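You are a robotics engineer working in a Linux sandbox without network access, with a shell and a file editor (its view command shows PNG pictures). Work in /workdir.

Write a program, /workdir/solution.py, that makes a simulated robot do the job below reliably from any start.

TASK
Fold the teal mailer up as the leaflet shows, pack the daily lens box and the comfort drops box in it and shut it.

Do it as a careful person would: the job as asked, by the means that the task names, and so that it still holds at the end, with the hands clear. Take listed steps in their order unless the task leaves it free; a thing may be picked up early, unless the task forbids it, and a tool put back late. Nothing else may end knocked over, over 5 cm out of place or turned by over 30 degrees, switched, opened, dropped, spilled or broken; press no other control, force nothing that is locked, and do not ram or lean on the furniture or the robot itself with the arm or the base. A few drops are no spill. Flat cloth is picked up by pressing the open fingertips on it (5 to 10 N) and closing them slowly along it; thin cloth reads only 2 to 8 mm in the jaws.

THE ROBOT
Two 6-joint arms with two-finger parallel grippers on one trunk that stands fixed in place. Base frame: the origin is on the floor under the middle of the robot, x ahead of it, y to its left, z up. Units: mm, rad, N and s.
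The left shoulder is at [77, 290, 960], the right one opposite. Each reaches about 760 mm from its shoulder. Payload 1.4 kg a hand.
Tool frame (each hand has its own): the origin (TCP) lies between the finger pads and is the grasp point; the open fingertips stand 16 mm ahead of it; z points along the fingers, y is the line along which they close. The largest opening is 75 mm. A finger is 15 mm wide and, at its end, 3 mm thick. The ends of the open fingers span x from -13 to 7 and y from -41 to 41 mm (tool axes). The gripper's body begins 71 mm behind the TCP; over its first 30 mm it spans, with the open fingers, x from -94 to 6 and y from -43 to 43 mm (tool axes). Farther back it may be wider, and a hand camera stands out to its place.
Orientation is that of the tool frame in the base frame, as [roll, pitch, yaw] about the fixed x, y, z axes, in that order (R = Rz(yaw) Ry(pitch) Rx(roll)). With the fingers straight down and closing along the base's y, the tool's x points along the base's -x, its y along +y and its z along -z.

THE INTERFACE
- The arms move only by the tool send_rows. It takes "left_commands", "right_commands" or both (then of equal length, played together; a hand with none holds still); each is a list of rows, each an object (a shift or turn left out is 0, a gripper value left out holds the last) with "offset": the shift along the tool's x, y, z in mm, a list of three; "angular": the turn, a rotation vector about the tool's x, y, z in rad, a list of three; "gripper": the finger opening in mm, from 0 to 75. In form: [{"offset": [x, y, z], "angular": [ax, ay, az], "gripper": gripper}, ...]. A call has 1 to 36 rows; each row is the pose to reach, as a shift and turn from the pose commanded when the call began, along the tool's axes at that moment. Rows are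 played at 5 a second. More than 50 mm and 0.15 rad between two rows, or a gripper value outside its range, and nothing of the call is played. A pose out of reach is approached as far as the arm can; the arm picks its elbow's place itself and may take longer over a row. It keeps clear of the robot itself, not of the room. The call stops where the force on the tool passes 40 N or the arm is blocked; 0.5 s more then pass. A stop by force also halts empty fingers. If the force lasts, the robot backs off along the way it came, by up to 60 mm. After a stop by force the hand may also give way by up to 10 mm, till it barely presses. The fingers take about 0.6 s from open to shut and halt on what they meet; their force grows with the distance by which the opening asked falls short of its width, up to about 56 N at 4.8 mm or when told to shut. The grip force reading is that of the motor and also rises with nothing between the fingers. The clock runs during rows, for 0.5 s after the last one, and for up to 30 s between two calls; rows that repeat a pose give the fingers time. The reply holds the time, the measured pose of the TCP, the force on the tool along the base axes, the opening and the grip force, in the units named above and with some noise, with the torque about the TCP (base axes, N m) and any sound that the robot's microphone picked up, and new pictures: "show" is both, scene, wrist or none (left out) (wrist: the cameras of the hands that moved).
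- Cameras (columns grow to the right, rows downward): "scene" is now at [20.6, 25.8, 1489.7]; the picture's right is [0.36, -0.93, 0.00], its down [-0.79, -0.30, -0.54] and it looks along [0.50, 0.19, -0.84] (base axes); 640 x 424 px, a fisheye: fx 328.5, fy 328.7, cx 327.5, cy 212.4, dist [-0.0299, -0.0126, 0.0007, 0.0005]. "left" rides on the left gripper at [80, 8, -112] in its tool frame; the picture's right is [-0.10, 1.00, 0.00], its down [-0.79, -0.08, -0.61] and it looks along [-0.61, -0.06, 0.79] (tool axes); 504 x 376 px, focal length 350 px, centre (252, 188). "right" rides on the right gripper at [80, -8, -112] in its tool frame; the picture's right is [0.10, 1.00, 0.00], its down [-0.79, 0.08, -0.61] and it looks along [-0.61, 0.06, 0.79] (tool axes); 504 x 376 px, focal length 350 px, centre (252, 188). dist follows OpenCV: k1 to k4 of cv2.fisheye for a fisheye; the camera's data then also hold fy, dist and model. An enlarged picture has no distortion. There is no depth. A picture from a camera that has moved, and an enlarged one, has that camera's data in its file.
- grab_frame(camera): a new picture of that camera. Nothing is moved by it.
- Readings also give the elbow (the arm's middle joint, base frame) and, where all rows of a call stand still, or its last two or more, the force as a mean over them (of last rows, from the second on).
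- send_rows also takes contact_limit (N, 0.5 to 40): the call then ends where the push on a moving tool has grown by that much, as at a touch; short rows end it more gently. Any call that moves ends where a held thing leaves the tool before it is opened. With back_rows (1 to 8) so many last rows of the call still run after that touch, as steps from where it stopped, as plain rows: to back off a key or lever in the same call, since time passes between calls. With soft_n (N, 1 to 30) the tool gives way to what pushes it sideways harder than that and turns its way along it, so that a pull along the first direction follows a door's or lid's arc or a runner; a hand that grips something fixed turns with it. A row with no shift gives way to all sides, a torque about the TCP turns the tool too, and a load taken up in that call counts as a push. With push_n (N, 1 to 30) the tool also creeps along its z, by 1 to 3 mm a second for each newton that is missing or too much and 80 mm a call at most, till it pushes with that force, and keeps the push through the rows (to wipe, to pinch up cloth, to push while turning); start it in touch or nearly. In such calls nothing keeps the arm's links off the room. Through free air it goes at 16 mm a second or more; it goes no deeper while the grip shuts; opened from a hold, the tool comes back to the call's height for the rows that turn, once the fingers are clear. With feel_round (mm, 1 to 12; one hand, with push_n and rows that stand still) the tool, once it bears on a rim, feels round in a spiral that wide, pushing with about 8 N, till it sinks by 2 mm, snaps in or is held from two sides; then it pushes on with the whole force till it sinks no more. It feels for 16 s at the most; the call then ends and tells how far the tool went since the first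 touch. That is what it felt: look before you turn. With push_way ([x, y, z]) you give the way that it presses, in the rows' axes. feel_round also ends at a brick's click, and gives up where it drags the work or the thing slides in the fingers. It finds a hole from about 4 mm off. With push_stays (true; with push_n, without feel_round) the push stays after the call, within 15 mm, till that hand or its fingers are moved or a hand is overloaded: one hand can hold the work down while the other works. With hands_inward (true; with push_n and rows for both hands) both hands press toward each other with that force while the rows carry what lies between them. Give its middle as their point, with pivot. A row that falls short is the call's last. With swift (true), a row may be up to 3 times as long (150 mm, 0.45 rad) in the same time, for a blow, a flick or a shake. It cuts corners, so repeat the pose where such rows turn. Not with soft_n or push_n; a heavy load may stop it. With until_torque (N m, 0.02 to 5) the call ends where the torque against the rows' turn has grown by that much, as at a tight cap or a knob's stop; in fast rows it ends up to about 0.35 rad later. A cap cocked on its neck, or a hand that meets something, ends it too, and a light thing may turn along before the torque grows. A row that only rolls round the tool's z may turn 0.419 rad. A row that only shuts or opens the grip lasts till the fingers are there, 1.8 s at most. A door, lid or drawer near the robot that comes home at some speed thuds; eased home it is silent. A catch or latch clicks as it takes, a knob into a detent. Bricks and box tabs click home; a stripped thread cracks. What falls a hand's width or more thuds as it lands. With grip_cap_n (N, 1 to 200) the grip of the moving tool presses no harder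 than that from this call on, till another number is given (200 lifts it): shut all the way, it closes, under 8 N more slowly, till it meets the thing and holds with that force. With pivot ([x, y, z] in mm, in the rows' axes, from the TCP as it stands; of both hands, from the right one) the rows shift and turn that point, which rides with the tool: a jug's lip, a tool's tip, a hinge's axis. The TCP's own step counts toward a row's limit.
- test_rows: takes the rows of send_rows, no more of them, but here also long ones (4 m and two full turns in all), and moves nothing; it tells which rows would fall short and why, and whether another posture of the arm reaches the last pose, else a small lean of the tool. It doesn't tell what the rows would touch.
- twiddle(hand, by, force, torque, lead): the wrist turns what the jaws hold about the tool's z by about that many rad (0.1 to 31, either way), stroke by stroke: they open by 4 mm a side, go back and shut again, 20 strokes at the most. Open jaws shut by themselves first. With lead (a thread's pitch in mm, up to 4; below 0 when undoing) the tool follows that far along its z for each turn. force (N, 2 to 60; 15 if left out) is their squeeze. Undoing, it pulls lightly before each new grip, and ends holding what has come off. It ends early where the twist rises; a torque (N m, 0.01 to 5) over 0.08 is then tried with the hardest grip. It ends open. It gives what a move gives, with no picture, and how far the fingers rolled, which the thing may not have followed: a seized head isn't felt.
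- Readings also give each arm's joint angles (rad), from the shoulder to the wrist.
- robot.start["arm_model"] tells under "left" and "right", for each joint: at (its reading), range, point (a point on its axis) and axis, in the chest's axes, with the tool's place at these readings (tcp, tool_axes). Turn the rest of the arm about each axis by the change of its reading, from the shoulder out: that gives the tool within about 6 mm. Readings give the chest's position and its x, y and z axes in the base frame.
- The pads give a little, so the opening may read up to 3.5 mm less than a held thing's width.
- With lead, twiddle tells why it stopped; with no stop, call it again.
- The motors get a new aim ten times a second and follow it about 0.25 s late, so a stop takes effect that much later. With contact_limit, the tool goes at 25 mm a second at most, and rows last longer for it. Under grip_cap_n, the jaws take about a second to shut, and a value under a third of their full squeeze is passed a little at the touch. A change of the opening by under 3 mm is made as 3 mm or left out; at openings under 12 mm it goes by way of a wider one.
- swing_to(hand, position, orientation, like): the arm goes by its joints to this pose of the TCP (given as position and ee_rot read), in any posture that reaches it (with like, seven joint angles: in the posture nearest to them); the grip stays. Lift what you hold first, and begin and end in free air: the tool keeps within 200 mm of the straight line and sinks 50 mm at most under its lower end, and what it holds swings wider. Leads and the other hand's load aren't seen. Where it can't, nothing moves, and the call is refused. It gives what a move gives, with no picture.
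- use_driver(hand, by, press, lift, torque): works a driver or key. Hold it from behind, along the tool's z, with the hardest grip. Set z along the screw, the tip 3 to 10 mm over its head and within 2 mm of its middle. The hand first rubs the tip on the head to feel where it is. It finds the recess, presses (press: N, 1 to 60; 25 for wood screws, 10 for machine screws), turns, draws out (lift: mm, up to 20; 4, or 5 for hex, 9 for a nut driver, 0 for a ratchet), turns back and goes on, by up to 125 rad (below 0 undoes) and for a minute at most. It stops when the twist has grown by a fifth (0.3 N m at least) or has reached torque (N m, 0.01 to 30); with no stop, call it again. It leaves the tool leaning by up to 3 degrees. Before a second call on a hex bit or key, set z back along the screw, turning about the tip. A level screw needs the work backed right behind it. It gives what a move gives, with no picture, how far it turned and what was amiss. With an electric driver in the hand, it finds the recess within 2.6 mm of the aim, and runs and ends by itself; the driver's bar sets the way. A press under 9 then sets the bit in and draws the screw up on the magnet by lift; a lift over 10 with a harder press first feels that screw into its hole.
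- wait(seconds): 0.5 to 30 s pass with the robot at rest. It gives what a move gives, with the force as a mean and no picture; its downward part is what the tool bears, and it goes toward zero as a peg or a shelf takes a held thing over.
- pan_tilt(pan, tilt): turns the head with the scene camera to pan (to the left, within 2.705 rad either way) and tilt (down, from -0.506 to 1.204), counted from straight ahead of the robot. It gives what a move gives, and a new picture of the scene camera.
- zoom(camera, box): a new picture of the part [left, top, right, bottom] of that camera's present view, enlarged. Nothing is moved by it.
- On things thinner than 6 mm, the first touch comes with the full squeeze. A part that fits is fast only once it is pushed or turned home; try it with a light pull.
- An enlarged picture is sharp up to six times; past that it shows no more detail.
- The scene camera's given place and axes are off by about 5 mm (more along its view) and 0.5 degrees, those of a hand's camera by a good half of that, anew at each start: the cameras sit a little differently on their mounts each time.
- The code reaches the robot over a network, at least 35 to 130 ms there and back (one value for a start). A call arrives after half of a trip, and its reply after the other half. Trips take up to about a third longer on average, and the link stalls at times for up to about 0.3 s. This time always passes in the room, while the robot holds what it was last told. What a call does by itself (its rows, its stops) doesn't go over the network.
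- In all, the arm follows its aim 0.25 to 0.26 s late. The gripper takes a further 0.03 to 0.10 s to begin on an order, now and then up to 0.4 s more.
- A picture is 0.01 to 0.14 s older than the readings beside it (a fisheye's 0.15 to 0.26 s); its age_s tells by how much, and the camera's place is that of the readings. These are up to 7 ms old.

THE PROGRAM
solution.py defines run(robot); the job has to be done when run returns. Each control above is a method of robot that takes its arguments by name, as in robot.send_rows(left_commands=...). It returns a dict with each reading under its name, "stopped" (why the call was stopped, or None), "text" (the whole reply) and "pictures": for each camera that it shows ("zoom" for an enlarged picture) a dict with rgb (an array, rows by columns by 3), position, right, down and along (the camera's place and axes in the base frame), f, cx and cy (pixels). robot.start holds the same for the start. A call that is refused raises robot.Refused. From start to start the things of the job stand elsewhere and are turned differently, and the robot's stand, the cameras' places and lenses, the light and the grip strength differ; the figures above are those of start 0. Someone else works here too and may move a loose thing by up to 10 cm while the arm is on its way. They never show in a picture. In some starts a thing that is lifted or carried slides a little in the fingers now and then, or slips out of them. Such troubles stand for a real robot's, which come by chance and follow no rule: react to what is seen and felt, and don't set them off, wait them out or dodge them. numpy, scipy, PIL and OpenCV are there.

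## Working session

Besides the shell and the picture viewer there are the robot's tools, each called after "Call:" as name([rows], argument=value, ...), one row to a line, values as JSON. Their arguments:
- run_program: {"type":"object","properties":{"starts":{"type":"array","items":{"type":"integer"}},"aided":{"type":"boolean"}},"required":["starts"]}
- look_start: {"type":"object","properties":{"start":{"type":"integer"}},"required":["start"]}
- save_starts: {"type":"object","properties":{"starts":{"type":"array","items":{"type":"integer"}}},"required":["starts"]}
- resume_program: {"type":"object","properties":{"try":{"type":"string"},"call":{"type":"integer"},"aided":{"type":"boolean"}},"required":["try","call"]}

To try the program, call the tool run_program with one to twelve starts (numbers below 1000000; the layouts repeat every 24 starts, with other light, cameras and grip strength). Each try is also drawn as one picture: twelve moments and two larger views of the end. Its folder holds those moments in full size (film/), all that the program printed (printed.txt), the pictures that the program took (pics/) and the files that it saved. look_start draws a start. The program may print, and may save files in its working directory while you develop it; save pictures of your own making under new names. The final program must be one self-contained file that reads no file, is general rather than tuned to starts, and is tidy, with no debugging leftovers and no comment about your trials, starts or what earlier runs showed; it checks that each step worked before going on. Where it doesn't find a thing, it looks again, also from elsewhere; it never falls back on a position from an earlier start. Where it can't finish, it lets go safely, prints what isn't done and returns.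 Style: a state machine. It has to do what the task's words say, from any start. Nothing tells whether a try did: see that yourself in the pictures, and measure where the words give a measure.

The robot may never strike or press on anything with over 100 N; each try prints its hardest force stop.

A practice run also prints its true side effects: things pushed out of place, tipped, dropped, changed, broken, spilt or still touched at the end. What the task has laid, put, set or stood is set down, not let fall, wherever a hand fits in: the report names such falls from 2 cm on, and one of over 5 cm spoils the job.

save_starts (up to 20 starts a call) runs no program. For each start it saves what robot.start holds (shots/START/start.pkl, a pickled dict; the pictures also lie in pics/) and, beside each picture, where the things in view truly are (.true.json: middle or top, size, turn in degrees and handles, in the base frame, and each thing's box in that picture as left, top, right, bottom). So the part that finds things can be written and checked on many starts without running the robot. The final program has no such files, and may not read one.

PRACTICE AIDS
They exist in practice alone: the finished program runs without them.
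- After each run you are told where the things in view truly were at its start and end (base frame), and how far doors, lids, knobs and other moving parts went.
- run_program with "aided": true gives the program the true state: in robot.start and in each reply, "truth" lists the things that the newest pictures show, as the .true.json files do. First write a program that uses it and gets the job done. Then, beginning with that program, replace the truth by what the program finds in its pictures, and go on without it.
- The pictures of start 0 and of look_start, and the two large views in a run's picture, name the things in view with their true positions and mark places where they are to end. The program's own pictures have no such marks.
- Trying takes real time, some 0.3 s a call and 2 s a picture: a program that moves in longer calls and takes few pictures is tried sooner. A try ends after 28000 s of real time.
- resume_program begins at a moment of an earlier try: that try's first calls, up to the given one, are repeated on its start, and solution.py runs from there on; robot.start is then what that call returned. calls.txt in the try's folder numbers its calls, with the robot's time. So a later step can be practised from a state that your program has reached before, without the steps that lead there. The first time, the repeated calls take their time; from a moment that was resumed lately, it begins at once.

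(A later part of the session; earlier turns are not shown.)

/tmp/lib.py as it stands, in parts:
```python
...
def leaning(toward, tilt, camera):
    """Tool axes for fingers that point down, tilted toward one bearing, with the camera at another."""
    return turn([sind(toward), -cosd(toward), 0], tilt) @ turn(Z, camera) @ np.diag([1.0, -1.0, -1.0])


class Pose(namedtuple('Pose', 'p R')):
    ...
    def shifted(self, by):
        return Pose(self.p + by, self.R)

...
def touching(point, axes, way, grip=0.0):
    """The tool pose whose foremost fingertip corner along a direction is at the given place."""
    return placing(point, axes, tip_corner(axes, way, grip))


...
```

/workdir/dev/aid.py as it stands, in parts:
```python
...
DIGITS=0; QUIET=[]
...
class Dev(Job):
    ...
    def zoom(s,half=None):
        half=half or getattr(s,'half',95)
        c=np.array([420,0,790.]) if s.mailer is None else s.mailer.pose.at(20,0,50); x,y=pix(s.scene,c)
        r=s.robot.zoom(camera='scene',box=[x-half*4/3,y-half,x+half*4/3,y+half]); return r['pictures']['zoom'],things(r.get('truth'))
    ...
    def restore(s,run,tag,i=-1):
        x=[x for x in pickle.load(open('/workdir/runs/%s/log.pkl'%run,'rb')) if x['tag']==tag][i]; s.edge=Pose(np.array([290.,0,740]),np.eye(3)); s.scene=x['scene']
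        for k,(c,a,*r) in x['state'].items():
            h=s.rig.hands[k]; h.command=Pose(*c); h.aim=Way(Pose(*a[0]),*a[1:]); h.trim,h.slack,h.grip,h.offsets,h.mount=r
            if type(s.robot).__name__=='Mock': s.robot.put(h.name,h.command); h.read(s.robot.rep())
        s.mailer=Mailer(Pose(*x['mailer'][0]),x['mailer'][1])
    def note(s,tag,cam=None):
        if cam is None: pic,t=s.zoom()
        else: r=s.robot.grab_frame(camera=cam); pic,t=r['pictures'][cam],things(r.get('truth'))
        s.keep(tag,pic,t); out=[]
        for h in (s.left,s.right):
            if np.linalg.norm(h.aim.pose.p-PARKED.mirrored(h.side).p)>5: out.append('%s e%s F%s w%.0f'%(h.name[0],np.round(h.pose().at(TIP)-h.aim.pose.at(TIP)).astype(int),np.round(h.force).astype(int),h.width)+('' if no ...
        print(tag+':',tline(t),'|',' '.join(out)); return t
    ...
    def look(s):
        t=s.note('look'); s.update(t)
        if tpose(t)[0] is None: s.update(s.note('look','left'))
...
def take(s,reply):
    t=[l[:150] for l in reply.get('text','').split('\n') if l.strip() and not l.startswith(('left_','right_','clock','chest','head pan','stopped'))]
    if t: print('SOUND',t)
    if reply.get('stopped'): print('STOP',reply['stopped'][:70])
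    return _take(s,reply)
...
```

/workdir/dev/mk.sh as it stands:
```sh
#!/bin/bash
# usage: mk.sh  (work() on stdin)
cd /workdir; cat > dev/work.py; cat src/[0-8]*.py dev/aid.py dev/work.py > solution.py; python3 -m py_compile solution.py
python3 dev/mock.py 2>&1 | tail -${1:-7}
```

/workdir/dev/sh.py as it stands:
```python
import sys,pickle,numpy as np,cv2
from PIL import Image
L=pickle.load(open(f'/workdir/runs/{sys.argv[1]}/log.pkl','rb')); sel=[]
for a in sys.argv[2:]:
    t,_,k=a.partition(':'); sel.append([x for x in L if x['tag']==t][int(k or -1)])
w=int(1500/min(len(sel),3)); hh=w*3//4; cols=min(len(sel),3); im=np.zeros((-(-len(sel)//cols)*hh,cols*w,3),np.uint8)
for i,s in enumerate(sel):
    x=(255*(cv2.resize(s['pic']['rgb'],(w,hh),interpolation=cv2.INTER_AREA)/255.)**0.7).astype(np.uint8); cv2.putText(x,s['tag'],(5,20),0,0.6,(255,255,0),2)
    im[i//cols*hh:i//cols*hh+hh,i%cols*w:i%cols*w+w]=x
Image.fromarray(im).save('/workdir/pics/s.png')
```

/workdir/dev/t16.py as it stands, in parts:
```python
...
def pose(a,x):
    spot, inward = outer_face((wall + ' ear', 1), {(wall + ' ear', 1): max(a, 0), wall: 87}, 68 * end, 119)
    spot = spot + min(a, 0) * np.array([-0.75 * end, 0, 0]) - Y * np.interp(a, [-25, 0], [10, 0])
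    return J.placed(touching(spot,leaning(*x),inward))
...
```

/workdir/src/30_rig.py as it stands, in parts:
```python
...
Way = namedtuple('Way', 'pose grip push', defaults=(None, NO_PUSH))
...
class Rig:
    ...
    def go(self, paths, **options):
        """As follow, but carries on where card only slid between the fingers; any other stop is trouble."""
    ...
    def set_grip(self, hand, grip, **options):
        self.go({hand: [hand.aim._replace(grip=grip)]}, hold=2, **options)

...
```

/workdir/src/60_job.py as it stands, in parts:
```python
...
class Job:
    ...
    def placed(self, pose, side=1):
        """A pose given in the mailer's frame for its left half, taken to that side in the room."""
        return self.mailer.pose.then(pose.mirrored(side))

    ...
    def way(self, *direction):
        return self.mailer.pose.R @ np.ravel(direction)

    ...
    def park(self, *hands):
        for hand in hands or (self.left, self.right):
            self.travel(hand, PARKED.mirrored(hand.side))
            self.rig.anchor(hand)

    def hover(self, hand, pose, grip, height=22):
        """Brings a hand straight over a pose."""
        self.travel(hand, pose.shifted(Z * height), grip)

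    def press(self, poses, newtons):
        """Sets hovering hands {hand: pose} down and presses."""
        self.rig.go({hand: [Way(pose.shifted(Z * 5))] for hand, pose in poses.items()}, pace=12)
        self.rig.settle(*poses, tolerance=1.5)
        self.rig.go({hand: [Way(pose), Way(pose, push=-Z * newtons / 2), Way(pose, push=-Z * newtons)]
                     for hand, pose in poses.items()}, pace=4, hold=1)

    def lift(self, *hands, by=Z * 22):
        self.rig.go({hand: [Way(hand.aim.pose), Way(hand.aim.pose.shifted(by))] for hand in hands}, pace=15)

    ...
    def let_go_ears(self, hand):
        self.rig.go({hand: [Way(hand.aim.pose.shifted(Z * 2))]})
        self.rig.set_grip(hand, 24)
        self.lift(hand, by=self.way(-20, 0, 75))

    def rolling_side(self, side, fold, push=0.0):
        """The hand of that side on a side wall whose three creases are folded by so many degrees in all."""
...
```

Call:
resume_program(try="runs/039_start0", call=463, aided=true)

```text
start 0: the program ran to its end; ended at 502 s after 67 calls; force stops 0; side effects: none; picture: runs/041_start0/film.png
truly, at the start (base frame, mm): teal mailer middle [461.0, -58.0, 741.0], turned -86.0 degrees; daily lens box middle [450.0, 282.0, 750.0], turned 140.0 degrees; teal mailer inside top [465.0, -57.0, 743.0], turned -86.0 degrees; comfort drops box middle [468.0, -362.0, 749.0], turned -164.0 degrees; teal mailer left front ear middle [370.0, 45.0, 741.0], turned to -0.0 degrees (shut 90.0, open 0.0); teal mailer left inner wall middle [448.0, 131.0, 741.0], turned to 0.0 degrees (shut 90.0, open 0.0); teal mailer left wall top middle [450.0, 97.0, 741.0], turned to 0.0 degrees (shut 90.0, open 0.0); teal mailer left outer wall middle [453.0, 62.0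, 741.0], turned to -0.0 degrees (shut 90.0, open 0.0); teal mailer front wall middle [376.0, -63.0, 741.0], turned to 0.0 degrees (shut 90.0, open 0.0); teal mailer left back ear middle [537.0, 56.0, 741.0], turned to 0.0 degrees (shut 90.0, open 0.0); mailing box middle [617.0, -518.0, 770.0], turned 155.0 degrees; teal mailer back wall middle [546.0, -52.0, 741.0], turned to -0.0 degrees (shut 90.0, open 0.0); teal mailer right front ear middle [384.0, -172.0, 741.0], turned to -0.0 degrees (shut 90.0, open 0.0); teal mailer left lid wing middle [623.0, 53.0, 741.0], turned to 0.0 degrees (shut 90.0, open 0.0); teal mailer right inner wall middle [473.0, -246.0, 741.0], turned to 0.0 degrees (shut 90.0, open 0.0); teal mailer right outer wall middle [469.0, -177.0, 741.0], turned to -0.0 degrees (shut 90.0, open 0.0)
truly, at the end (base frame, mm): teal mailer middle [383.0, -8.0, 741.0], turned -89.0 degrees; daily lens box middle [450.0, 282.0, 750.0], turned 140.0 degrees; teal mailer inside top [387.0, -8.0, 743.0], turned -89.0 degrees; comfort drops box middle [468.0, -362.0, 749.0], turned -164.0 degrees; teal mailer right inner wall middle [385.0, -197.0, 742.0], turned to 0.2 degrees (shut 90.0, open 0.0); teal mailer right wall top middle [385.0, -163.0, 742.0], turned to -0.2 degrees (shut 90.0, open 0.0); teal mailer left wall top middle [382.0, 121.0, 792.0], turned to 49.9 degrees (shut 90.0, open 0.0); teal mailer right lid wing middle [461.0, -108.0, 855.0], turned to 0.0 degrees (shut 90.0, open 0.0); teal mailer left inner wall middle [382.0, 91.0, 805.0], turned to 64.4 degrees (shut 90.0, open 0.0); teal mailer right outer wall middle [384.0, -128.0, 742.0], turned to 0.0 degrees (shut 90.0, open 0.0); teal mailer right front ear middle [349.0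, -94.0, 775.0], turned to 90.3 degrees (shut 90.0, open 0.0); teal mailer left lid wing middle [459.0, 93.0, 855.0], turned to 1.3 degrees (shut 90.0, open 0.0); teal mailer left outer wall middle [382.0, 101.0, 765.0], turned to 48.5 degrees (shut 90.0, open 0.0); teal mailer left front ear middle [347.0, 79.0, 775.0], turned to 84.1 degrees (shut 90.0, open 0.0); teal mailer right back ear middle [420.0, -96.0, 776.0], turned to 83.2 degrees (shut 90.0, open 0.0); teal mailer left back ear middle [419.0, 80.0, 776.0], turned to 82.0 degrees (shut 90.0, open 0.0)
truly, parts that move: teal mailer left front ear turns from 90 (shut) to 0 (open) degrees: -0 at the start, -0 to 91.9 on the way, 84.1 at the end; teal mailer left inner wall turns from 90 (shut) to 0 (open) degrees: 0 at the start, 0 to 111.5 on the way, 64.4 at the end; teal mailer left wall top turns from 90 (shut) to 0 (open) degrees: 0 at the start, 0 to 86.1 on the way, 49.9 at the end; teal mailer left outer wall turns from 90 (shut) to 0 (open) degrees: -0 at the start, -0 to 90.5 on the way, 48.5 at the end; teal mailer front wall turns from 90 (shut) to 0 (open) degrees: 0 at the start, 0 to 87.3 on the way, 81.7 at the end; teal mailer left back ear turns from 90 (shut) to 0 (open) degrees: 0 at the start, 0 to 100.9 on the way, 82 at the end; teal mailer back wall turns from 90 (shut) to 0 (open) degrees: -0 at the start, -0 to 91.3 on the way, 78.9 at the end; teal mailer right front ear turns from 90 (shut) to 0 (open) degrees: -0 at the start, -0 to 90.8 on the way, 90.3 at the end
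-9,742) y1 t0 Li=111.0 Lo=90.0 Lt=69.0 back=91.2 front=83.0 | l e[ 4 -2  2] F[ 0 -2 -4] w9 r e[1 0 1] F[-4 -2 26] w2 P[  0   0 -14]
SOUND ["left joints allow a turn about the tool's z of: [0.873, -1.396]"]
open: M(383,-9,742) y1 t0 Li=97.4 Lo=89.9 Lt=69.0 back=91.2 front=83.0 | l e[ 5 -2  3] F[ 0 -1 -2] w30 r e[1 0 1] F[-2 -2 25] w2 P[  0   0 -14]
SOUND ["left joints allow a turn about the tool's z of: [2.967, -1.222]"]
look: M(383,-9,742) y1 t0 Li=64.2 Lo=51.9 Lt=49.8 back=91.3 front=83.0 | l e[-1  1  0] F[ 1  0 -3] w30 r e[1 0 1] F[-2 -1 25] w2 P[  0   0 -14]
SOUND ["left joints allow a turn about the tool's z of: [2.967, -1.222]"]
SOUND ["left joints allow a turn about the tool's z of: [2.269, -1.92]"]
over: M(383,-9,742) y1 t0 Li=64.2 Lo=51.7 Lt=49.8 back=91.3 front=83.0 | l e[ 0  0 -1] F[-3  2  0] w0 r e[1 0 1] F[-2 -1 24] w2 P[  0   0 -14]
SOUND ["left joints allow a turn about the tool's z of: [2.269, -1.92]"]
SOUND ["left joints allow a turn about the tool's z of: [2.269, -1.92]"]
SOUND ["left joints allow a turn about the tool's z of: [2.269, -1.92]"]
SOUND ["left joints allow a turn about the tool's z of: [2.269, -1.92]"]
SOUND ["left joints allow a turn about the tool's z of: [1.047, -1.92]"]
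p14: M(383,-9,741) y1 t0 Li=66.5 Lo=49.7 Lt=51.6 back=91.3 front=83.1 | l e[-4  2 -2] F[ 1 -1 20] w0 P[  0   0 -14] r e[1 0 1] F[-1  0 25] w2 P[  0   0 -14]
SOUND ["left joints allow a turn about the tool's z of: [1.047, -1.92]"]
p24: M(383,-9,741) y1 t0 Li=66.5 Lo=48.7 Lt=51.8 back=91.3 front=83.1 | l e[-6  5 -6] F[ 2  0 26] w0 P[  0   0 -24] r e[2 0 1] F[-1  0 24] w2 P[  0   0 -14]
SOUND ["left joints allow a turn about the tool's z of: [2.269, -1.92]"]
off: M(383,-9,742) y1 t0 Li=64.4 Lo=48.5 Lt=49.9 back=91.3 front=83.1 | l e[ 1  1 -1] F[ 0 -1 -2] w0 r e[1 0 1] F[-2 -2 26] w2 P[  0   0 -14]
SOUND ["left joints allow a turn about the tool's z of: [2.094, -2.269]"]
SOUND ["right joints allow a turn about the tool's z of: [1.396, -2.618]"]
SOUND ["right joints allow a turn about the tool's z of: [1.396, -2.618]"]
SOUND ["right joints allow a turn about the tool's z of: [1.396, -2.793]"]
look: M(383,-8,741) y1 t0 Li=64.4 back=80.1 front=81.7 | r e[-1  0  0] F[ 2 -1 -2] w24
SOUND ["right joints allow a turn about the tool's z of: [1.745, -2.443]"]
w: M(383,-8,741) y1 t0 Li=64.4 back=78.9 front=81.7 | r e[ 1 -1 -1] F[-3 -2  0] w75
SOUND ["right joints allow a turn about the tool's z of: [2.269, -2.094]"]
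parked: M(383,-8,741) y1 t0 Li=64.4 Lo=48.5 Lt=49.9 |
```

```bash
cd /workdir; grep -v "joints allow" runs/041_start0/printed.txt | head -12; sed -i "s/'clock','chest','head pan','stopped'/'clock','chest','head pan','stopped','left joints','right joints'/" dev/aid.py; python3 dev/sh.py 041_start0 w wz parked
```

```text
SOUND ['3.20 times; it has an f, cx and cy of its own']
moved: M(382,-9,741) y1 t0 Li=74.2 Lo=90.0 Lt=86.0 back=91.2 front=83.0 | l e[ 3 -5  1] F[ 0 -2  0] w30 r e[1 0 1] F[-3 -3 26] w2 P[  0   0 -14]
cap25: M(382,-9,742) y1 t0 Li=89.0 Lo=89.6 Lt=79.3 back=91.3 front=83.0 | l e[ 3 -6  1] F[1 0 1] w17 r e[1 0 1] F[-2 -2 24] w2 P[  0   0 -14]
20.1
cap40: M(382,-9,742) y1 t0 Li=94.6 Lo=89.7 Lt=75.7 back=91.3 front=83.0 | l e[ 2 -6  1] F[1 0 2] w16 r e[1 0 1] F[-2 -2 25] w2 P[  0   0 -14]
29.8
cap200: M(382,-9,741) y1 t0 Li=111.4 Lo=90.0 Lt=68.6 back=91.2 front=83.0 | l e[ 3 -3  1] F[ 1 -1  0] w9 r e[1 0 1] F[-3 -2 25] w2 P[  0   0 -14]
35.2
down: M(382,-9,741) y1 t0 Li=111.0 Lo=90.0 Lt=69.0 back=91.2 front=83.0 | l e[ 1 -1  2] F[-3  2 26] w9 P[  0   0 -12] r e[1 0 1] F[-1 -2 26] w2 P[  0   0 -14]
up: M(382,-9,742) y1 t0 Li=111.0 Lo=90.0 Lt=69.0 back=91.2 front=83.0 | l e[ 4 -2  2] F[ 0 -2 -4] w9 r e[1 0 1] F[-4 -2 26] w2 P[  0   0 -14]
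open: M(383,-9,742) y1 t0 Li=97.4 Lo=89.9 Lt=69.0 back=91.2 front=83.0 | l e[ 5 -2  3] F[ 0 -1 -2] w30 r e[1 0 1] F[-2 -2 25] w2 P[  0   0 -14]
look: M(383,-9,742) y1 t0 Li=64.2 Lo=51.9 Lt=49.8 back=91.3 front=83.0 | l e[-1  1  0] F[ 1  0 -3] w30 r e[1 0 1] F[-2 -1 25] w2 P[  0   0 -14]
```

View /workdir/pics/s.png

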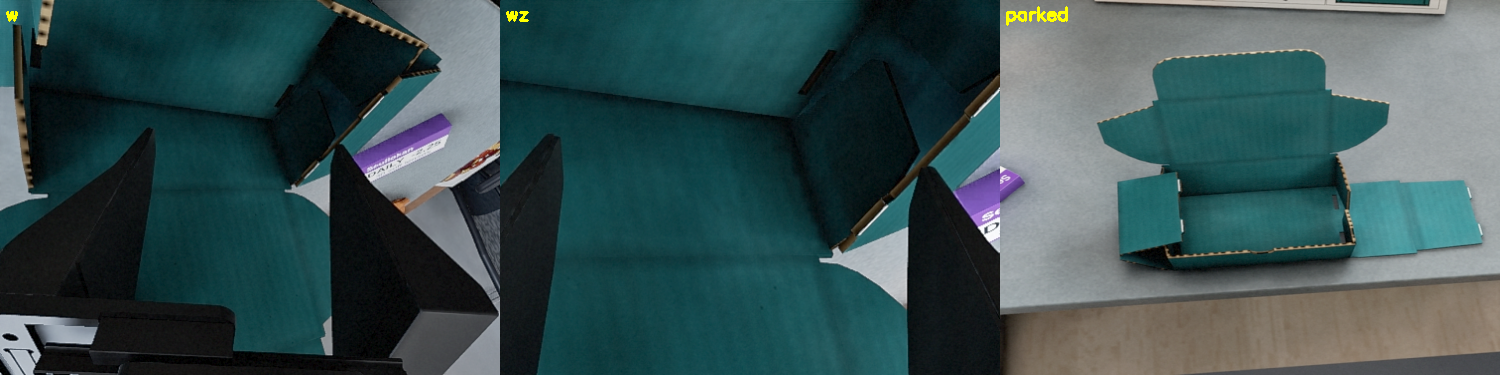

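```bash
cd /workdir; sed -i "s/'left joints','right joints'))\]/'left joints','right joints')) and 'times; it has' not in l]/" dev/aid.py; dev/mk.sh <<'E'
MOCK=((380,0),0,{'back':70,'front':70}); DIGITS=1; QUIET=['ear','wing']
def work(d):
    d.restore('039_start0','250'); d.half=70; self=d; side=1; rig=d.rig; worker,holder=d.left,d.right
    rig.go({worker:[Way(self.rolling_side(side,270).pose,worker.grip)]},pace=3)
    rig.set_grip(worker,0); self.note('shut')
    up=worker.aim.pose
    for cap,dz in ((18,3),(12,5),(8,7)):
        rig.set_grip(worker,0,grip_cap_n=cap); self.note('cap%d'%cap)
        rig.go({worker:[Way(up.shifted(-Z*dz),0,-Z*cap*0.8)]},pace=1.5,hold=2); self.note('down')
    rig.go({worker:[Way(worker.aim.pose,0)]}); 
    rig.set_grip(worker,30,grip_cap_n=200); self.note('open')
    self.lift(worker, by=self.way(-40, 0, 65)); self.note('off')
E
```

```text
mock ok 33 calls 13 s; cpu 0.4
```

Call:
resume_program(try="runs/039_start0", call=463, aided=true)

```text
start 0: the program ran to its end; ended at 471 s after 31 calls; force stops 0; side effects: order mailer right front ear is still touched; order mailer right back ear is still touched; picture: runs/042_start0/film.png
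truly, at the start (base frame, mm): teal mailer middle [461.0, -58.0, 741.0], turned -86.0 degrees; daily lens box middle [450.0, 282.0, 750.0], turned 140.0 degrees; teal mailer inside top [465.0, -57.0, 743.0], turned -86.0 degrees; comfort drops box middle [468.0, -362.0, 749.0], turned -164.0 degrees; teal mailer left front ear middle [370.0, 45.0, 741.0], turned to -0.0 degrees (shut 90.0, open 0.0); teal mailer left inner wall middle [448.0, 131.0, 741.0], turned to 0.0 degrees (shut 90.0, open 0.0); teal mailer left wall top middle [450.0, 97.0, 741.0], turned to 0.0 degrees (shut 90.0, open 0.0); teal mailer left outer wall middle [453.0, 62.0, 741.0], turned to -0.0 degrees (shut 90.0, open 0.0); teal mailer front wall middle [376.0, -63.0, 741.0], turned to 0.0 degrees (shut 90.0, open 0.0); teal mailer left back ear middle [537.0, 56.0, 741.0], turned to 0.0 degrees (shut 90.0, open 0.0); mailing box middle [617.0, -518.0, 770.0], turned 155.0 degrees; teal mailer back wall middle [546.0, -52.0, 741.0], turned to -0.0 degrees (shut 90.0, open 0.0); teal mailer right front ear middle [384.0, -172.0, 741.0], turned to -0.0 degrees (shut 90.0, open 0.0); teal mailer left lid wing middle [623.0, 53.0, 741.0], turned to 0.0 degrees (shut 90.0, open 0.0); teal mailer right inner wall middle [473.0, -246.0, 741.0], turned to 0.0 degrees (shut 90.0, open 0.0); teal mailer right outer wall middle [469.0, -177.0, 741.0], turned to -0.0 degrees (shut 90.0, open 0.0)
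truly, at the end (base frame, mm): teal mailer middle [382.0, -9.0, 742.0], turned -89.0 degrees; daily lens box middle [450.0, 282.0, 750.0], turned 140.0 degrees; teal mailer inside top [386.0, -9.0, 743.0], turned -89.0 degrees; teal mailer right back ear middle [413.0, -93.0, 771.0], turned to 90.6 degrees (shut 90.0, open 0.0); teal mailer right front ear middle [349.0, -94.0, 774.0], turned to 90.7 degrees (shut 90.0, open 0.0); teal mailer right outer wall middle [384.0, -129.0, 742.0], turned to 0.1 degrees (shut 90.0, open 0.0); teal mailer left wall top middle [381.0, 76.0, 806.0], turned to 70.9 degrees (shut 90.0, open 0.0); teal mailer left front ear middle [347.0, 76.0, 774.0], turned to 89.5 degrees (shut 90.0, open 0.0); teal mailer right wall top middle [384.0, -164.0, 742.0], turned to -0.2 degrees (shut 90.0, open 0.0); teal mailer left inner wall middle [381.0, 49.0, 787.0], turned to 58.7 degrees (shut 90.0, open 0.0); teal mailer left outer wall middle [381.0, 80.0, 773.0], turned to 89.8 degrees (shut 90.0, open 0.0); teal mailer back wall middle [435.0, -8.0, 773.0], turned to 91.3 degrees (shut 90.0, open 0.0); teal mailer front wall middle [324.0, -9.0, 772.0], turned to 83.0 degrees (shut 90.0, open 0.0); teal mailer right inner wall middle [385.0, -198.0, 742.0], turned to 0.2 degrees (shut 90.0, open 0.0); teal mailer right lid wing middle [436.0, -108.0, 857.0], turned to 0.0 degrees (shut 90.0, open 0.0); teal mailer left lid wing middle [432.0, 92.0, 857.0], turned to 1.3 degrees (shut 90.0, open 0.0)
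truly, parts that move: teal mailer left front ear turns from 90 (shut) to 0 (open) degrees: -0 at the start, -0 to 90.5 on the way, 89.5 at the end; teal mailer left inner wall turns from 90 (shut) to 0 (open) degrees: 0 at the start, 0 to 100.2 on the way, 58.7 at the end; teal mailer left wall top turns from 90 (shut) to 0 (open) degrees: 0 at the start, 0 to 86.1 on the way, 70.9 at the end; teal mailer left outer wall turns from 90 (shut) to 0 (open) degrees: -0 at the start, -0 to 90.3 on the way, 89.8 at the end; teal mailer front wall turns from 90 (shut) to 0 (open) degrees: 0 at the start, 0 to 83 on the way, 83 at the end; teal mailer left back ear turns from 90 (shut) to 0 (open) degrees: 0 at the start, 0 to 0 on the way, 0 at the end; teal mailer back wall turns from 90 (shut) to 0 (open) degrees: -0 at the start, -0 to 91.3 on the way, 91.3 at the end; teal mailer right front ear turns from 90 (shut) to 0 (open) degrees: -0 at the start, -0 to 90.7 on the way, 90.7 at the end
shut: M(382,-9,742) y1 t0 Li=93.8 Lo=90.2 Lt=75.8 back=91.2 front=83.0 | l e[ 3 -5  1] F[-3  3  4] w16 r e[1 0 1] F[-2 -2 25] w2 P[  0   0 -14]
cap18: M(382,-9,741) y1 t0 Li=97.2 Lo=90.3 Lt=73.5 back=91.2 front=83.0 | l e[ 3 -5  1] F[0 0 3] w15 r e[1 0 1] F[-2 -2 25] w2 P[  0   0 -14]
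down: M(382,-9,741) y1 t0 Li=98.0 Lo=90.3 Lt=73.1 back=91.3 front=83.0 | l e[ 2 -4  1] F[-2  2 23] w15 P[  0   0 -14] r e[1 0 1] F[-2 -2 25] w2 P[  0   0 -14]
cap12: M(382,-9,741) y1 t0 Li=98.4 Lo=90.2 Lt=72.9 back=91.3 front=83.0 | l e[ 2 -5  1] F[-1  1 23] w15 P[  0   0 -14] r e[1 0 1] F[-2 -2 26] w2 P[  0   0 -14]
down: M(382,-9,741) y1 t0 Li=99.3 Lo=90.2 Lt=72.5 back=91.3 front=83.0 | l e[ 5 -6  4] F[-5  1 20] w15 P[  0   0 -10] r e[1 0 1] F[-3 -1 26] w2 P[  0   0 -14]
cap8: M(382,-9,741) y1 t0 Li=99.6 Lo=90.1 Lt=72.3 back=91.3 front=83.0 | l e[ 5 -6  2] F[-1 -1 12] w15 P[  0   0 -10] r e[1 0 1] F[-4 -3 26] w2 P[  0   0 -14]
down: M(382,-9,741) y1 t0 Li=99.7 Lo=90.1 Lt=72.3 back=91.3 front=83.0 | l e[ 5 -6  3] F[-2  0 12] w15 P[ 0  0 -6] r e[1 0 1] F[-3 -2 25] w2 P[  0   0 -14]
open: M(382,-9,742) y1 t0 Li=94.0 Lo=89.9 Lt=72.3 back=91.3 front=83.0 | l e[ 5 -2  4] F[ 0 -1 -1] w30 r e[1 0 1] F[-3 -1 25] w2 P[  0   0 -14]
off: M(382,-9,742) y1 t0 Li=58.7 Lo=89.8 Lt=70.9 back=91.3 front=83.0 | l e[1 1 0] F[ 1  0 -2] w30 r e[1 0 1] F[-2 -2 25] w2 P[  0   0 -14]
```

```bash
cd /workdir; python3 - <<'E'
import pickle,glob,json,os
for r in sorted(glob.glob('runs/0[0-2]*')):
    fs=sorted(glob.glob(r+'/pics/*.png')); 
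    k={}
    for f in fs: k[f.split('_')[-1]]=k.get(f.split('_')[-1],0)+1
    print(r,k)
E
cat dev/t6.py | head -60
```

```text
runs/002_start1 {'left.png': 1, 'right.png': 1, 'scene.png': 1}
runs/003_start0 {'left.png': 1, 'right.png': 1, 'scene.png': 3, 'zoom.png': 2}
runs/004_start0 {'left.png': 1, 'right.png': 1, 'scene.png': 3, 'zoom.png': 10}
runs/005_start0 {'left.png': 1, 'right.png': 8, 'scene.png': 2, 'zoom.png': 14}
runs/006_start0 {'left.png': 1, 'right.png': 7, 'scene.png': 2, 'zoom.png': 12}
runs/007_start0 {'left.png': 1, 'right.png': 7, 'scene.png': 2, 'zoom.png': 2}
runs/008_start0 {'left.png': 1, 'right.png': 11, 'scene.png': 2, 'zoom.png': 1}
runs/009_start0 {'left.png': 9, 'right.png': 41, 'scene.png': 1}
runs/010_start0 {'left.png': 1, 'right.png': 11, 'scene.png': 2, 'zoom.png': 1}
runs/011_start0 {'left.png': 1, 'right.png': 10, 'scene.png': 2, 'zoom.png': 1}
runs/012_start0 {'left.png': 1, 'right.png': 1, 'scene.png': 2}
runs/013_start0 {'left.png': 1, 'right.png': 3, 'scene.png': 2, 'zoom.png': 2}
runs/014_start0 {'left.png': 1, 'right.png': 1, 'scene.png': 1}
runs/015_start0 {'left.png': 1, 'right.png': 5, 'scene.png': 2, 'zoom.png': 1}
runs/016_start0 {'left.png': 1, 'right.png': 1, 'scene.png': 2, 'zoom.png': 1}
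runs/017_start0 {'left.png': 7, 'right.png': 4, 'scene.png': 2, 'zoom.png': 7}
runs/018_start0 {'zoom.png': 1, 'left.png': 12}
runs/019_start0 {'left.png': 14}
runs/020_start0 {'zoom.png': 1, 'left.png': 22}
runs/021_start0 {'left.png': 1, 'right.png': 1, 'scene.png': 2, 'zoom.png': 9}
runs/022_start0 {'left.png': 1, 'right.png': 1, 'scene.png': 2, 'zoom.png': 17}
runs/023_start0 {'scene.png': 1, 'zoom.png': 11}
runs/024_start0 {'scene.png': 1, 'zoom.png': 11}
runs/025_start0 {'scene.png': 1, 'zoom.png': 3}
runs/026_start0 {'scene.png': 1, 'zoom.png': 18}
runs/027_start0 {'scene.png': 1, 'zoom.png': 19}
runs/028_start0 {'scene.png': 1, 'zoom.png': 7}
runs/029_start0 {'scene.png': 1, 'zoom.png': 10}
exec(open('dev/t5.py').read().split("for use in")[0].replace("d['h']=='right' and ","").replace(">100",">90"))
def allres(x):
    r=[]
    for d in D:
        k=0 if d['h']=='right' else 12; y=np.zeros(39); y[:6]=x[k:k+6]; y[18:24]=x[k+6:k+12]; y[24:27]=x[24:27]; y[6:12]=[0,-0.6,-2,-8,-5,0]
        r.append(model(y,d,[1,0,0,0]))
    return np.r_[np.concatenate(r),0.5*x/np.r_[np.tile(np.r_[[30]*6,[3]*3,[6]*3],2),0.5,0.5,8]]
r=least_squares(allres,np.zeros(27)); print(r.x.round(1).tolist(), np.sqrt((r.fun[:-27].reshape(-1,6)**2).mean(0)))
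```

```bash
cd /workdir; python3 - <<'E'
import glob,cv2,numpy as np
fs=sorted(glob.glob('runs/00[45]_start0/pics/*zoom.png'))
ims=[cv2.resize(cv2.imread(f),(320,240)) for f in fs]
for i,im in enumerate(ims): cv2.putText(im,str(i),(5,20),0,0.7,(0,255,255),2)
while len(ims)%6: ims.append(ims[0]*0)
cv2.imwrite('pics/s.png',np.vstack([np.hstack(ims[i:i+6]) for i in range(0,len(ims),6)]))
print(fs)
E
```

```text
['runs/004_start0/pics/003_zoom.png', 'runs/004_start0/pics/004_zoom.png', 'runs/004_start0/pics/005_zoom.png', 'runs/004_start0/pics/006_zoom.png', 'runs/004_start0/pics/007_zoom.png', 'runs/004_start0/pics/008_zoom.png', 'runs/004_start0/pics/010_zoom.png', 'runs/004_start0/pics/011_zoom.png', 'runs/004_start0/pics/012_zoom.png', 'runs/004_start0/pics/013_zoom.png', 'runs/005_start0/pics/004_zoom.png', 'runs/005_start0/pics/005_zoom.png', 'runs/005_start0/pics/008_zoom.png', 'runs/005_start0/pics/009_zoom.png', 'runs/005_start0/pics/013_zoom.png', 'runs/005_start0/pics/014_zoom.png', 'runs/005_start0/pics/017_zoom.png', 'runs/005_start0/pics/018_zoom.png', 'runs/005_start0/pics/021_zoom.png', 'runs/005_start0/pics/022_zoom.png', 'runs/005_start0/pics/026_zoom.png', 'runs/005_start0/pics/027_zoom.png', 'runs/005_start0/pics/030_zoom.png', 'runs/005_start0/pics/031_zoom.png']
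```

View /workdir/pics/s.png

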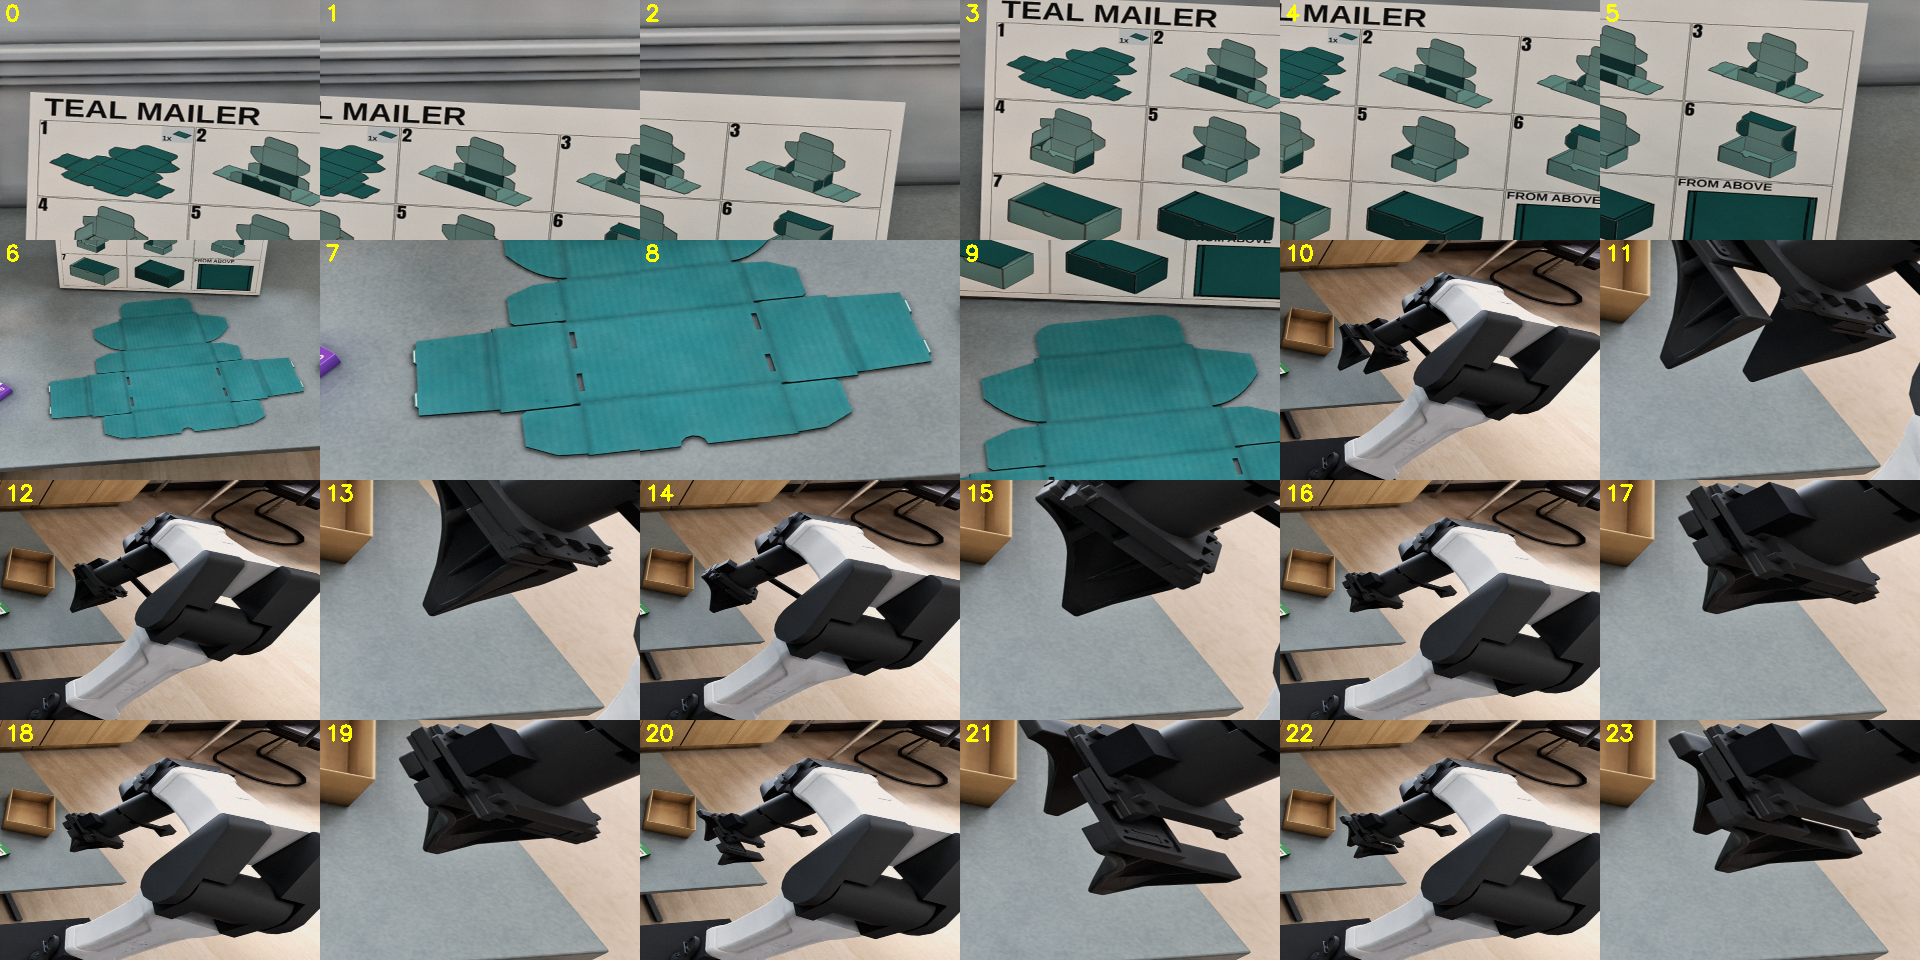

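```bash
cd /workdir; python3 - <<'E'
import glob,cv2,numpy as np
fs=sorted(glob.glob('runs/009_start0/pics/*right.png'))+sorted(glob.glob('runs/009_start0/pics/*left.png'))
ims=[cv2.resize(cv2.imread(f),(189,141)) for f in fs]
for i,im in enumerate(ims): cv2.putText(im,fs[i][-13:-4],(5,20),0,0.5,(0,255,255),1)
while len(ims)%10: ims.append(ims[0]*0)
cv2.imwrite('pics/s.png',np.vstack([np.hstack(ims[i:i+10]) for i in range(0,len(ims),10)]))
E
```

```text
(no output)
```

View /workdir/pics/s.png

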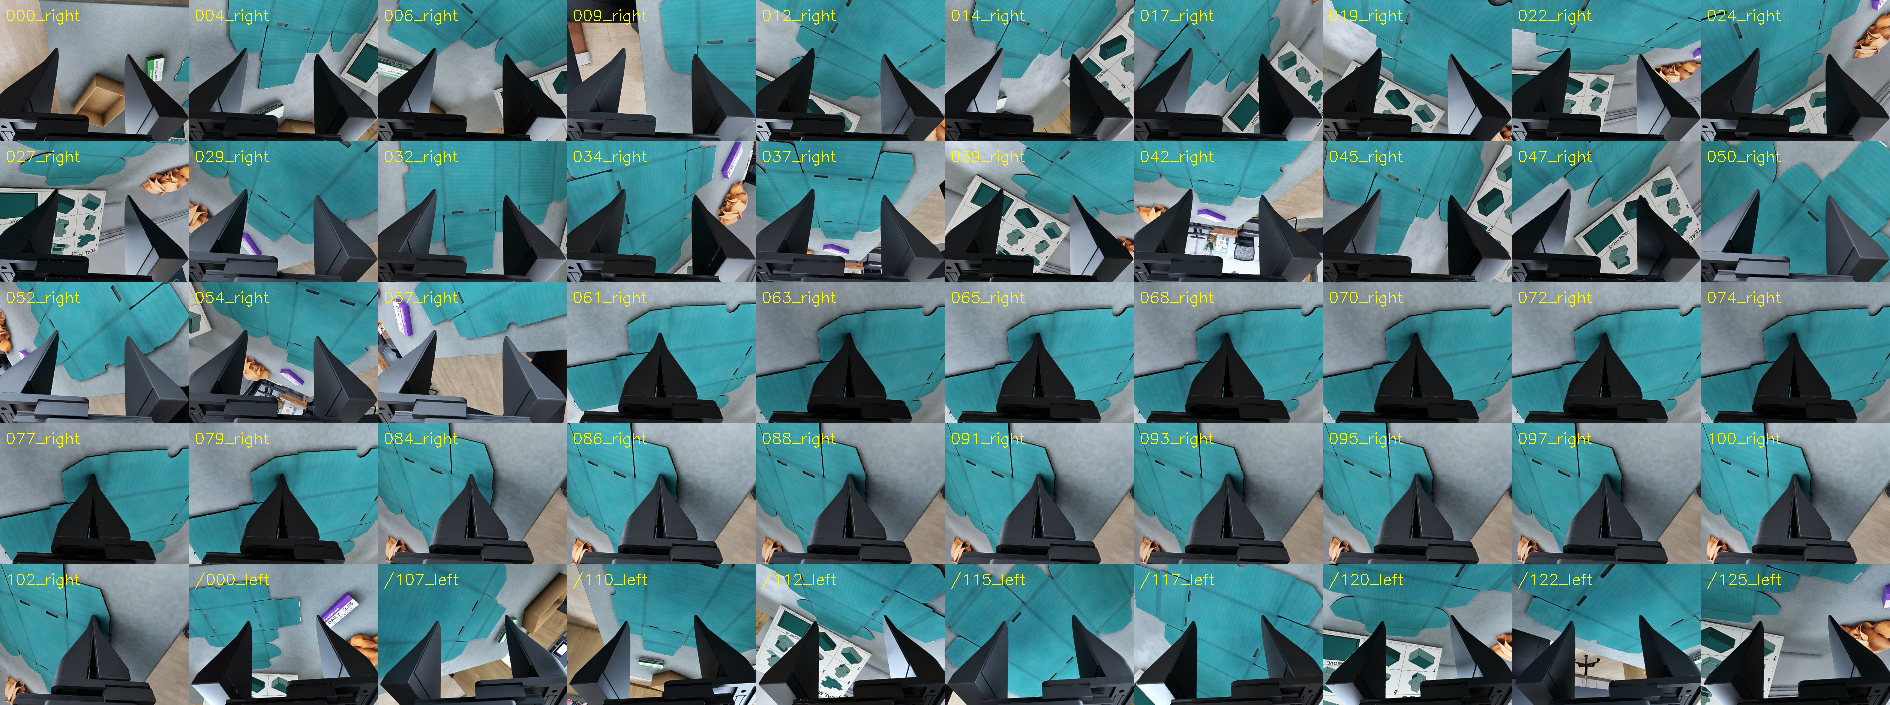

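```bash
cd /workdir; python3 - <<'E'
import glob,cv2,numpy as np
a=cv2.imread('runs/009_start0/pics/019_right.png')[0:188,0:252]
b=cv2.imread('runs/009_start0/pics/117_left.png')[0:188,0:252]
c=cv2.imread('runs/004_start0/pics/011_zoom.png'); print(c.shape)
h,w=c.shape[:2]; c=c[int(.36*h):int(.78*h),int(.2*w):int(.62*w)]
cv2.imwrite('pics/s.png',np.hstack([cv2.resize(x,(640,480),interpolation=cv2.INTER_CUBIC) for x in (a,b,c)]))
E
```

```text
(640, 640, 3)
```

View /workdir/pics/s.png

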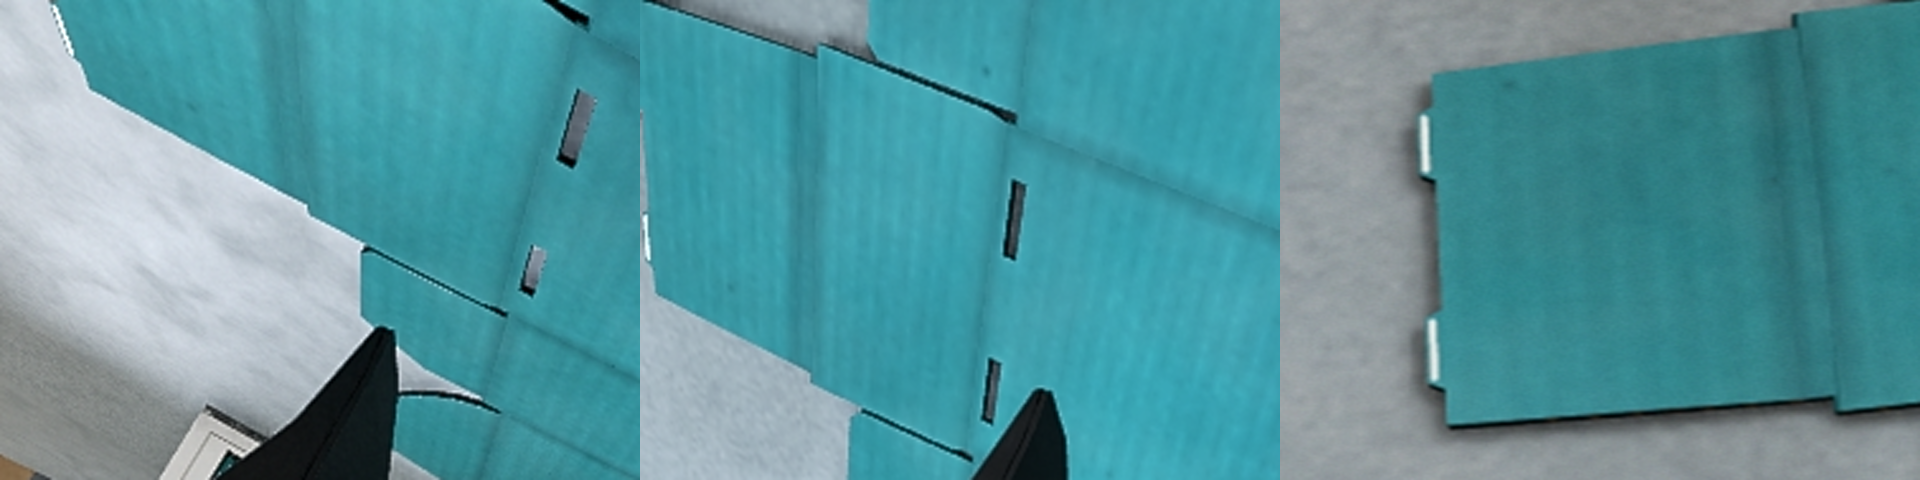

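```bash
cd /workdir; dev/mk.sh <<'E'
MOCK=((380,0),0,{'back':70,'front':70}); DIGITS=1; QUIET=['ear','wing']
def work(d):
    d.restore('039_start0','open'); d.half=70; self=d; side=1; rig=d.rig; worker,holder=d.left,d.right
    rig.go({worker:[Way(worker.aim.pose.shifted(self.way(0,-6,0)),30)]},pace=3); self.note('mid')
    self.lift(worker, by=self.way(-40, 0, 65)); self.look()
    top=self.placed(touching(np.array([-5,84.,66.]),leaning(0,25,150),-Z))
    self.hover(worker,top,0,15); self.note('over')
    self.press({worker:top},6); self.note('p6')
    for n in (12,18,25,30):
        rig.go({worker:[Way(top,0,-Z*n)]},hold=2); self.note('p%d'%n)
    self.lift(worker); self.note('off')
    self.park(worker)
    self.let_go_ears(holder); self.look()
    self.park(holder); self.note('parked')
E
```

```text
mock ok 51 calls 26 s; cpu 0.6
```

Call:
resume_program(try="runs/039_start0", call=503, aided=true)

```text
start 0: the program ran to its end; ended at 514 s after 47 calls; force stops 0; side effects: none; picture: runs/043_start0/film.png
truly, at the start (base frame, mm): teal mailer middle [461.0, -58.0, 741.0], turned -86.0 degrees; daily lens box middle [450.0, 282.0, 750.0], turned 140.0 degrees; teal mailer inside top [465.0, -57.0, 743.0], turned -86.0 degrees; comfort drops box middle [468.0, -362.0, 749.0], turned -164.0 degrees; teal mailer left front ear middle [370.0, 45.0, 741.0], turned to -0.0 degrees (shut 90.0, open 0.0); teal mailer left inner wall middle [448.0, 131.0, 741.0], turned to 0.0 degrees (shut 90.0, open 0.0); teal mailer left wall top middle [450.0, 97.0, 741.0], turned to 0.0 degrees (shut 90.0, open 0.0); teal mailer left outer wall middle [453.0, 62.0, 741.0], turned to -0.0 degrees (shut 90.0, open 0.0); teal mailer front wall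 middle [376.0, -63.0, 741.0], turned to 0.0 degrees (shut 90.0, open 0.0); teal mailer left back ear middle [537.0, 56.0, 741.0], turned to 0.0 degrees (shut 90.0, open 0.0); mailing box middle [617.0, -518.0, 770.0], turned 155.0 degrees; teal mailer back wall middle [546.0, -52.0, 741.0], turned to -0.0 degrees (shut 90.0, open 0.0); teal mailer right front ear middle [384.0, -172.0, 741.0], turned to -0.0 degrees (shut 90.0, open 0.0); teal mailer left lid wing middle [623.0, 53.0, 741.0], turned to 0.0 degrees (shut 90.0, open 0.0); teal mailer right inner wall middle [473.0, -246.0, 741.0], turned to 0.0 degrees (shut 90.0, open 0.0); teal mailer right outer wall middle [469.0, -177.0, 741.0], turned to -0.0 degrees (shut 90.0, open 0.0)
truly, at the end (base frame, mm): teal mailer middle [384.0, -9.0, 741.0], turned -90.0 degrees; daily lens box middle [450.0, 282.0, 750.0], turned 140.0 degrees; teal mailer inside top [388.0, -9.0, 743.0], turned -90.0 degrees; comfort drops box middle [468.0, -362.0, 749.0], turned -164.0 degrees; teal mailer right inner wall middle [384.0, -198.0, 742.0], turned to 0.2 degrees (shut 90.0, open 0.0); teal mailer right wall top middle [384.0, -164.0, 742.0], turned to -0.2 degrees (shut 90.0, open 0.0); teal mailer right lid wing middle [437.0, -109.0, 857.0], turned to 0.0 degrees (shut 90.0, open 0.0); teal mailer left lid wing middle [435.0, 92.0, 857.0], turned to 1.3 degrees (shut 90.0, open 0.0); teal mailer right outer wall middle [384.0, -129.0, 742.0], turned to 0.2 degrees (shut 90.0, open 0.0); teal mailer right front ear middle [353.0, -94.0, 772.0], turned to 90.3 degrees (shut 90.0, open 0.0); teal mailer left wall top middle [383.0, 76.0, 805.0], turned to 81.6 degrees (shut 90.0, open 0.0); teal mailer right back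 ear middle [414.0, -96.0, 771.0], turned to 83.3 degrees (shut 90.0, open 0.0); teal mailer left front ear middle [352.0, 76.0, 772.0], turned to 89.5 degrees (shut 90.0, open 0.0); teal mailer left outer wall middle [383.0, 80.0, 773.0], turned to 89.6 degrees (shut 90.0, open 0.0); teal mailer left inner wall middle [383.0, 73.0, 775.0], turned to 97.7 degrees (shut 90.0, open 0.0); mailing box middle [617.0, -518.0, 770.0], turned 155.0 degrees
truly, parts that move: teal mailer left front ear turns from 90 (shut) to 0 (open) degrees: -0 at the start, -0 to 90.5 on the way, 89.5 at the end; teal mailer left inner wall turns from 90 (shut) to 0 (open) degrees: 0 at the start, 0 to 110.6 on the way, 97.7 at the end; teal mailer left wall top turns from 90 (shut) to 0 (open) degrees: 0 at the start, 0 to 86.1 on the way, 81.6 at the end; teal mailer left outer wall turns from 90 (shut) to 0 (open) degrees: -0 at the start, -0 to 90.1 on the way, 89.6 at the end; teal mailer front wall turns from 90 (shut) to 0 (open) degrees: 0 at the start, 0 to 87.8 on the way, 87.8 at the end; teal mailer left back ear turns from 90 (shut) to 0 (open) degrees: 0 at the start, 0 to 0 on the way, 0 at the end; teal mailer back wall turns from 90 (shut) to 0 (open) degrees: -0 at the start, -0 to 91.3 on the way, 91.2 at the end; teal mailer right front ear turns from 90 (shut) to 0 (open) degrees: -0 at the start, -0 to 90.8 on the way, 90.3 at the end
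mid: M(383,-8,742) y1 t0 Li=106.3 Lo=89.8 Lt=72.8 back=91.3 front=83.0 | l e[ 2 -1 -1] F[-2  3  2] w30 r e[1 0 1] F[-2 -2 24] w2 P[  0   0 -14]
look: M(383,-8,742) y1 t0 Li=106.3 Lo=89.8 Lt=72.8 back=91.3 front=83.0 | l e[ 1  0 -1] F[ 1  0 -2] w30 r e[1 0 1] F[-1 -2 25] w2 P[  0   0 -14]
over: M(383,-8,742) y1 t0 Li=106.3 Lo=89.8 Lt=72.8 back=91.3 front=83.0 lid=-1.7 | l e[ 0 -1  1] F[-3  3  0] w0 r e[1 0 1] F[-2 -1 24] w2 P[  0   0 -14]
p6: M(383,-8,741) y1 t0 Li=105.9 Lo=89.8 Lt=73.2 back=91.2 front=83.1 lid=-2.7 | l e[ 1 -1 -1] F[0 1 8] w0 P[ 0  0 -6] r e[1 0 1] F[-1  0 24] w2 P[  0   0 -14]
p12: M(383,-8,741) y1 t0 Li=99.8 Lo=89.7 Lt=79.4 back=91.2 front=83.1 lid=-2.4 | l e[ 1 -2 -1] F[ 0  0 17] w0 P[  0   0 -12] r e[2 0 1] F[ 0 -1 26] w2 P[  0   0 -14]
SOUND ['heard: click, click']
p18: M(383,-8,741) y1 t0 Li=99.0 Lo=89.7 Lt=80.3 back=91.2 front=83.1 lid=-2.5 | l e[ 0  0 -2] F[ 0 -1 22] w0 P[  0   0 -18] r e[2 0 1] F[-1  0 24] w2 P[  0   0 -14]
p25: M(383,-8,741) y1 t0 Li=98.9 Lo=89.7 Lt=80.4 back=91.2 front=83.1 lid=-2.6 | l e[-1  0 -5] F[ 1 -1 27] w0 P[  0   0 -25] r e[2 0 1] F[ 0  0 24] w2 P[  0   0 -14]
p30: M(383,-8,741) y1 t0 Li=98.0 Lo=89.7 Lt=81.3 back=91.2 front=83.1 lid=-2.3 | l e[-1  0 -6] F[ 1 -1 35] w0 P[  0   0 -30] r e[2 1 1] F[ 0  0 24] w2 P[  0   0 -14]
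off: M(383,-8,742) y1 t0 Li=97.7 Lo=89.7 Lt=81.6 back=91.2 front=83.1 lid=-3.1 | l e[ 4 -1 -1] F[ 0 -1 -2] w0 r e[1 0 1] F[-2 -1 25] w2 P[  0   0 -14]
look: M(384,-9,741) y0 t0 Li=97.7 Lt=81.6 back=91.2 front=87.8 | r e[3 1 2] F[ 0  0 -3] w24
parked: M(384,-9,741) y0 t0 Li=97.7 Lo=89.6 Lt=81.6 |
```

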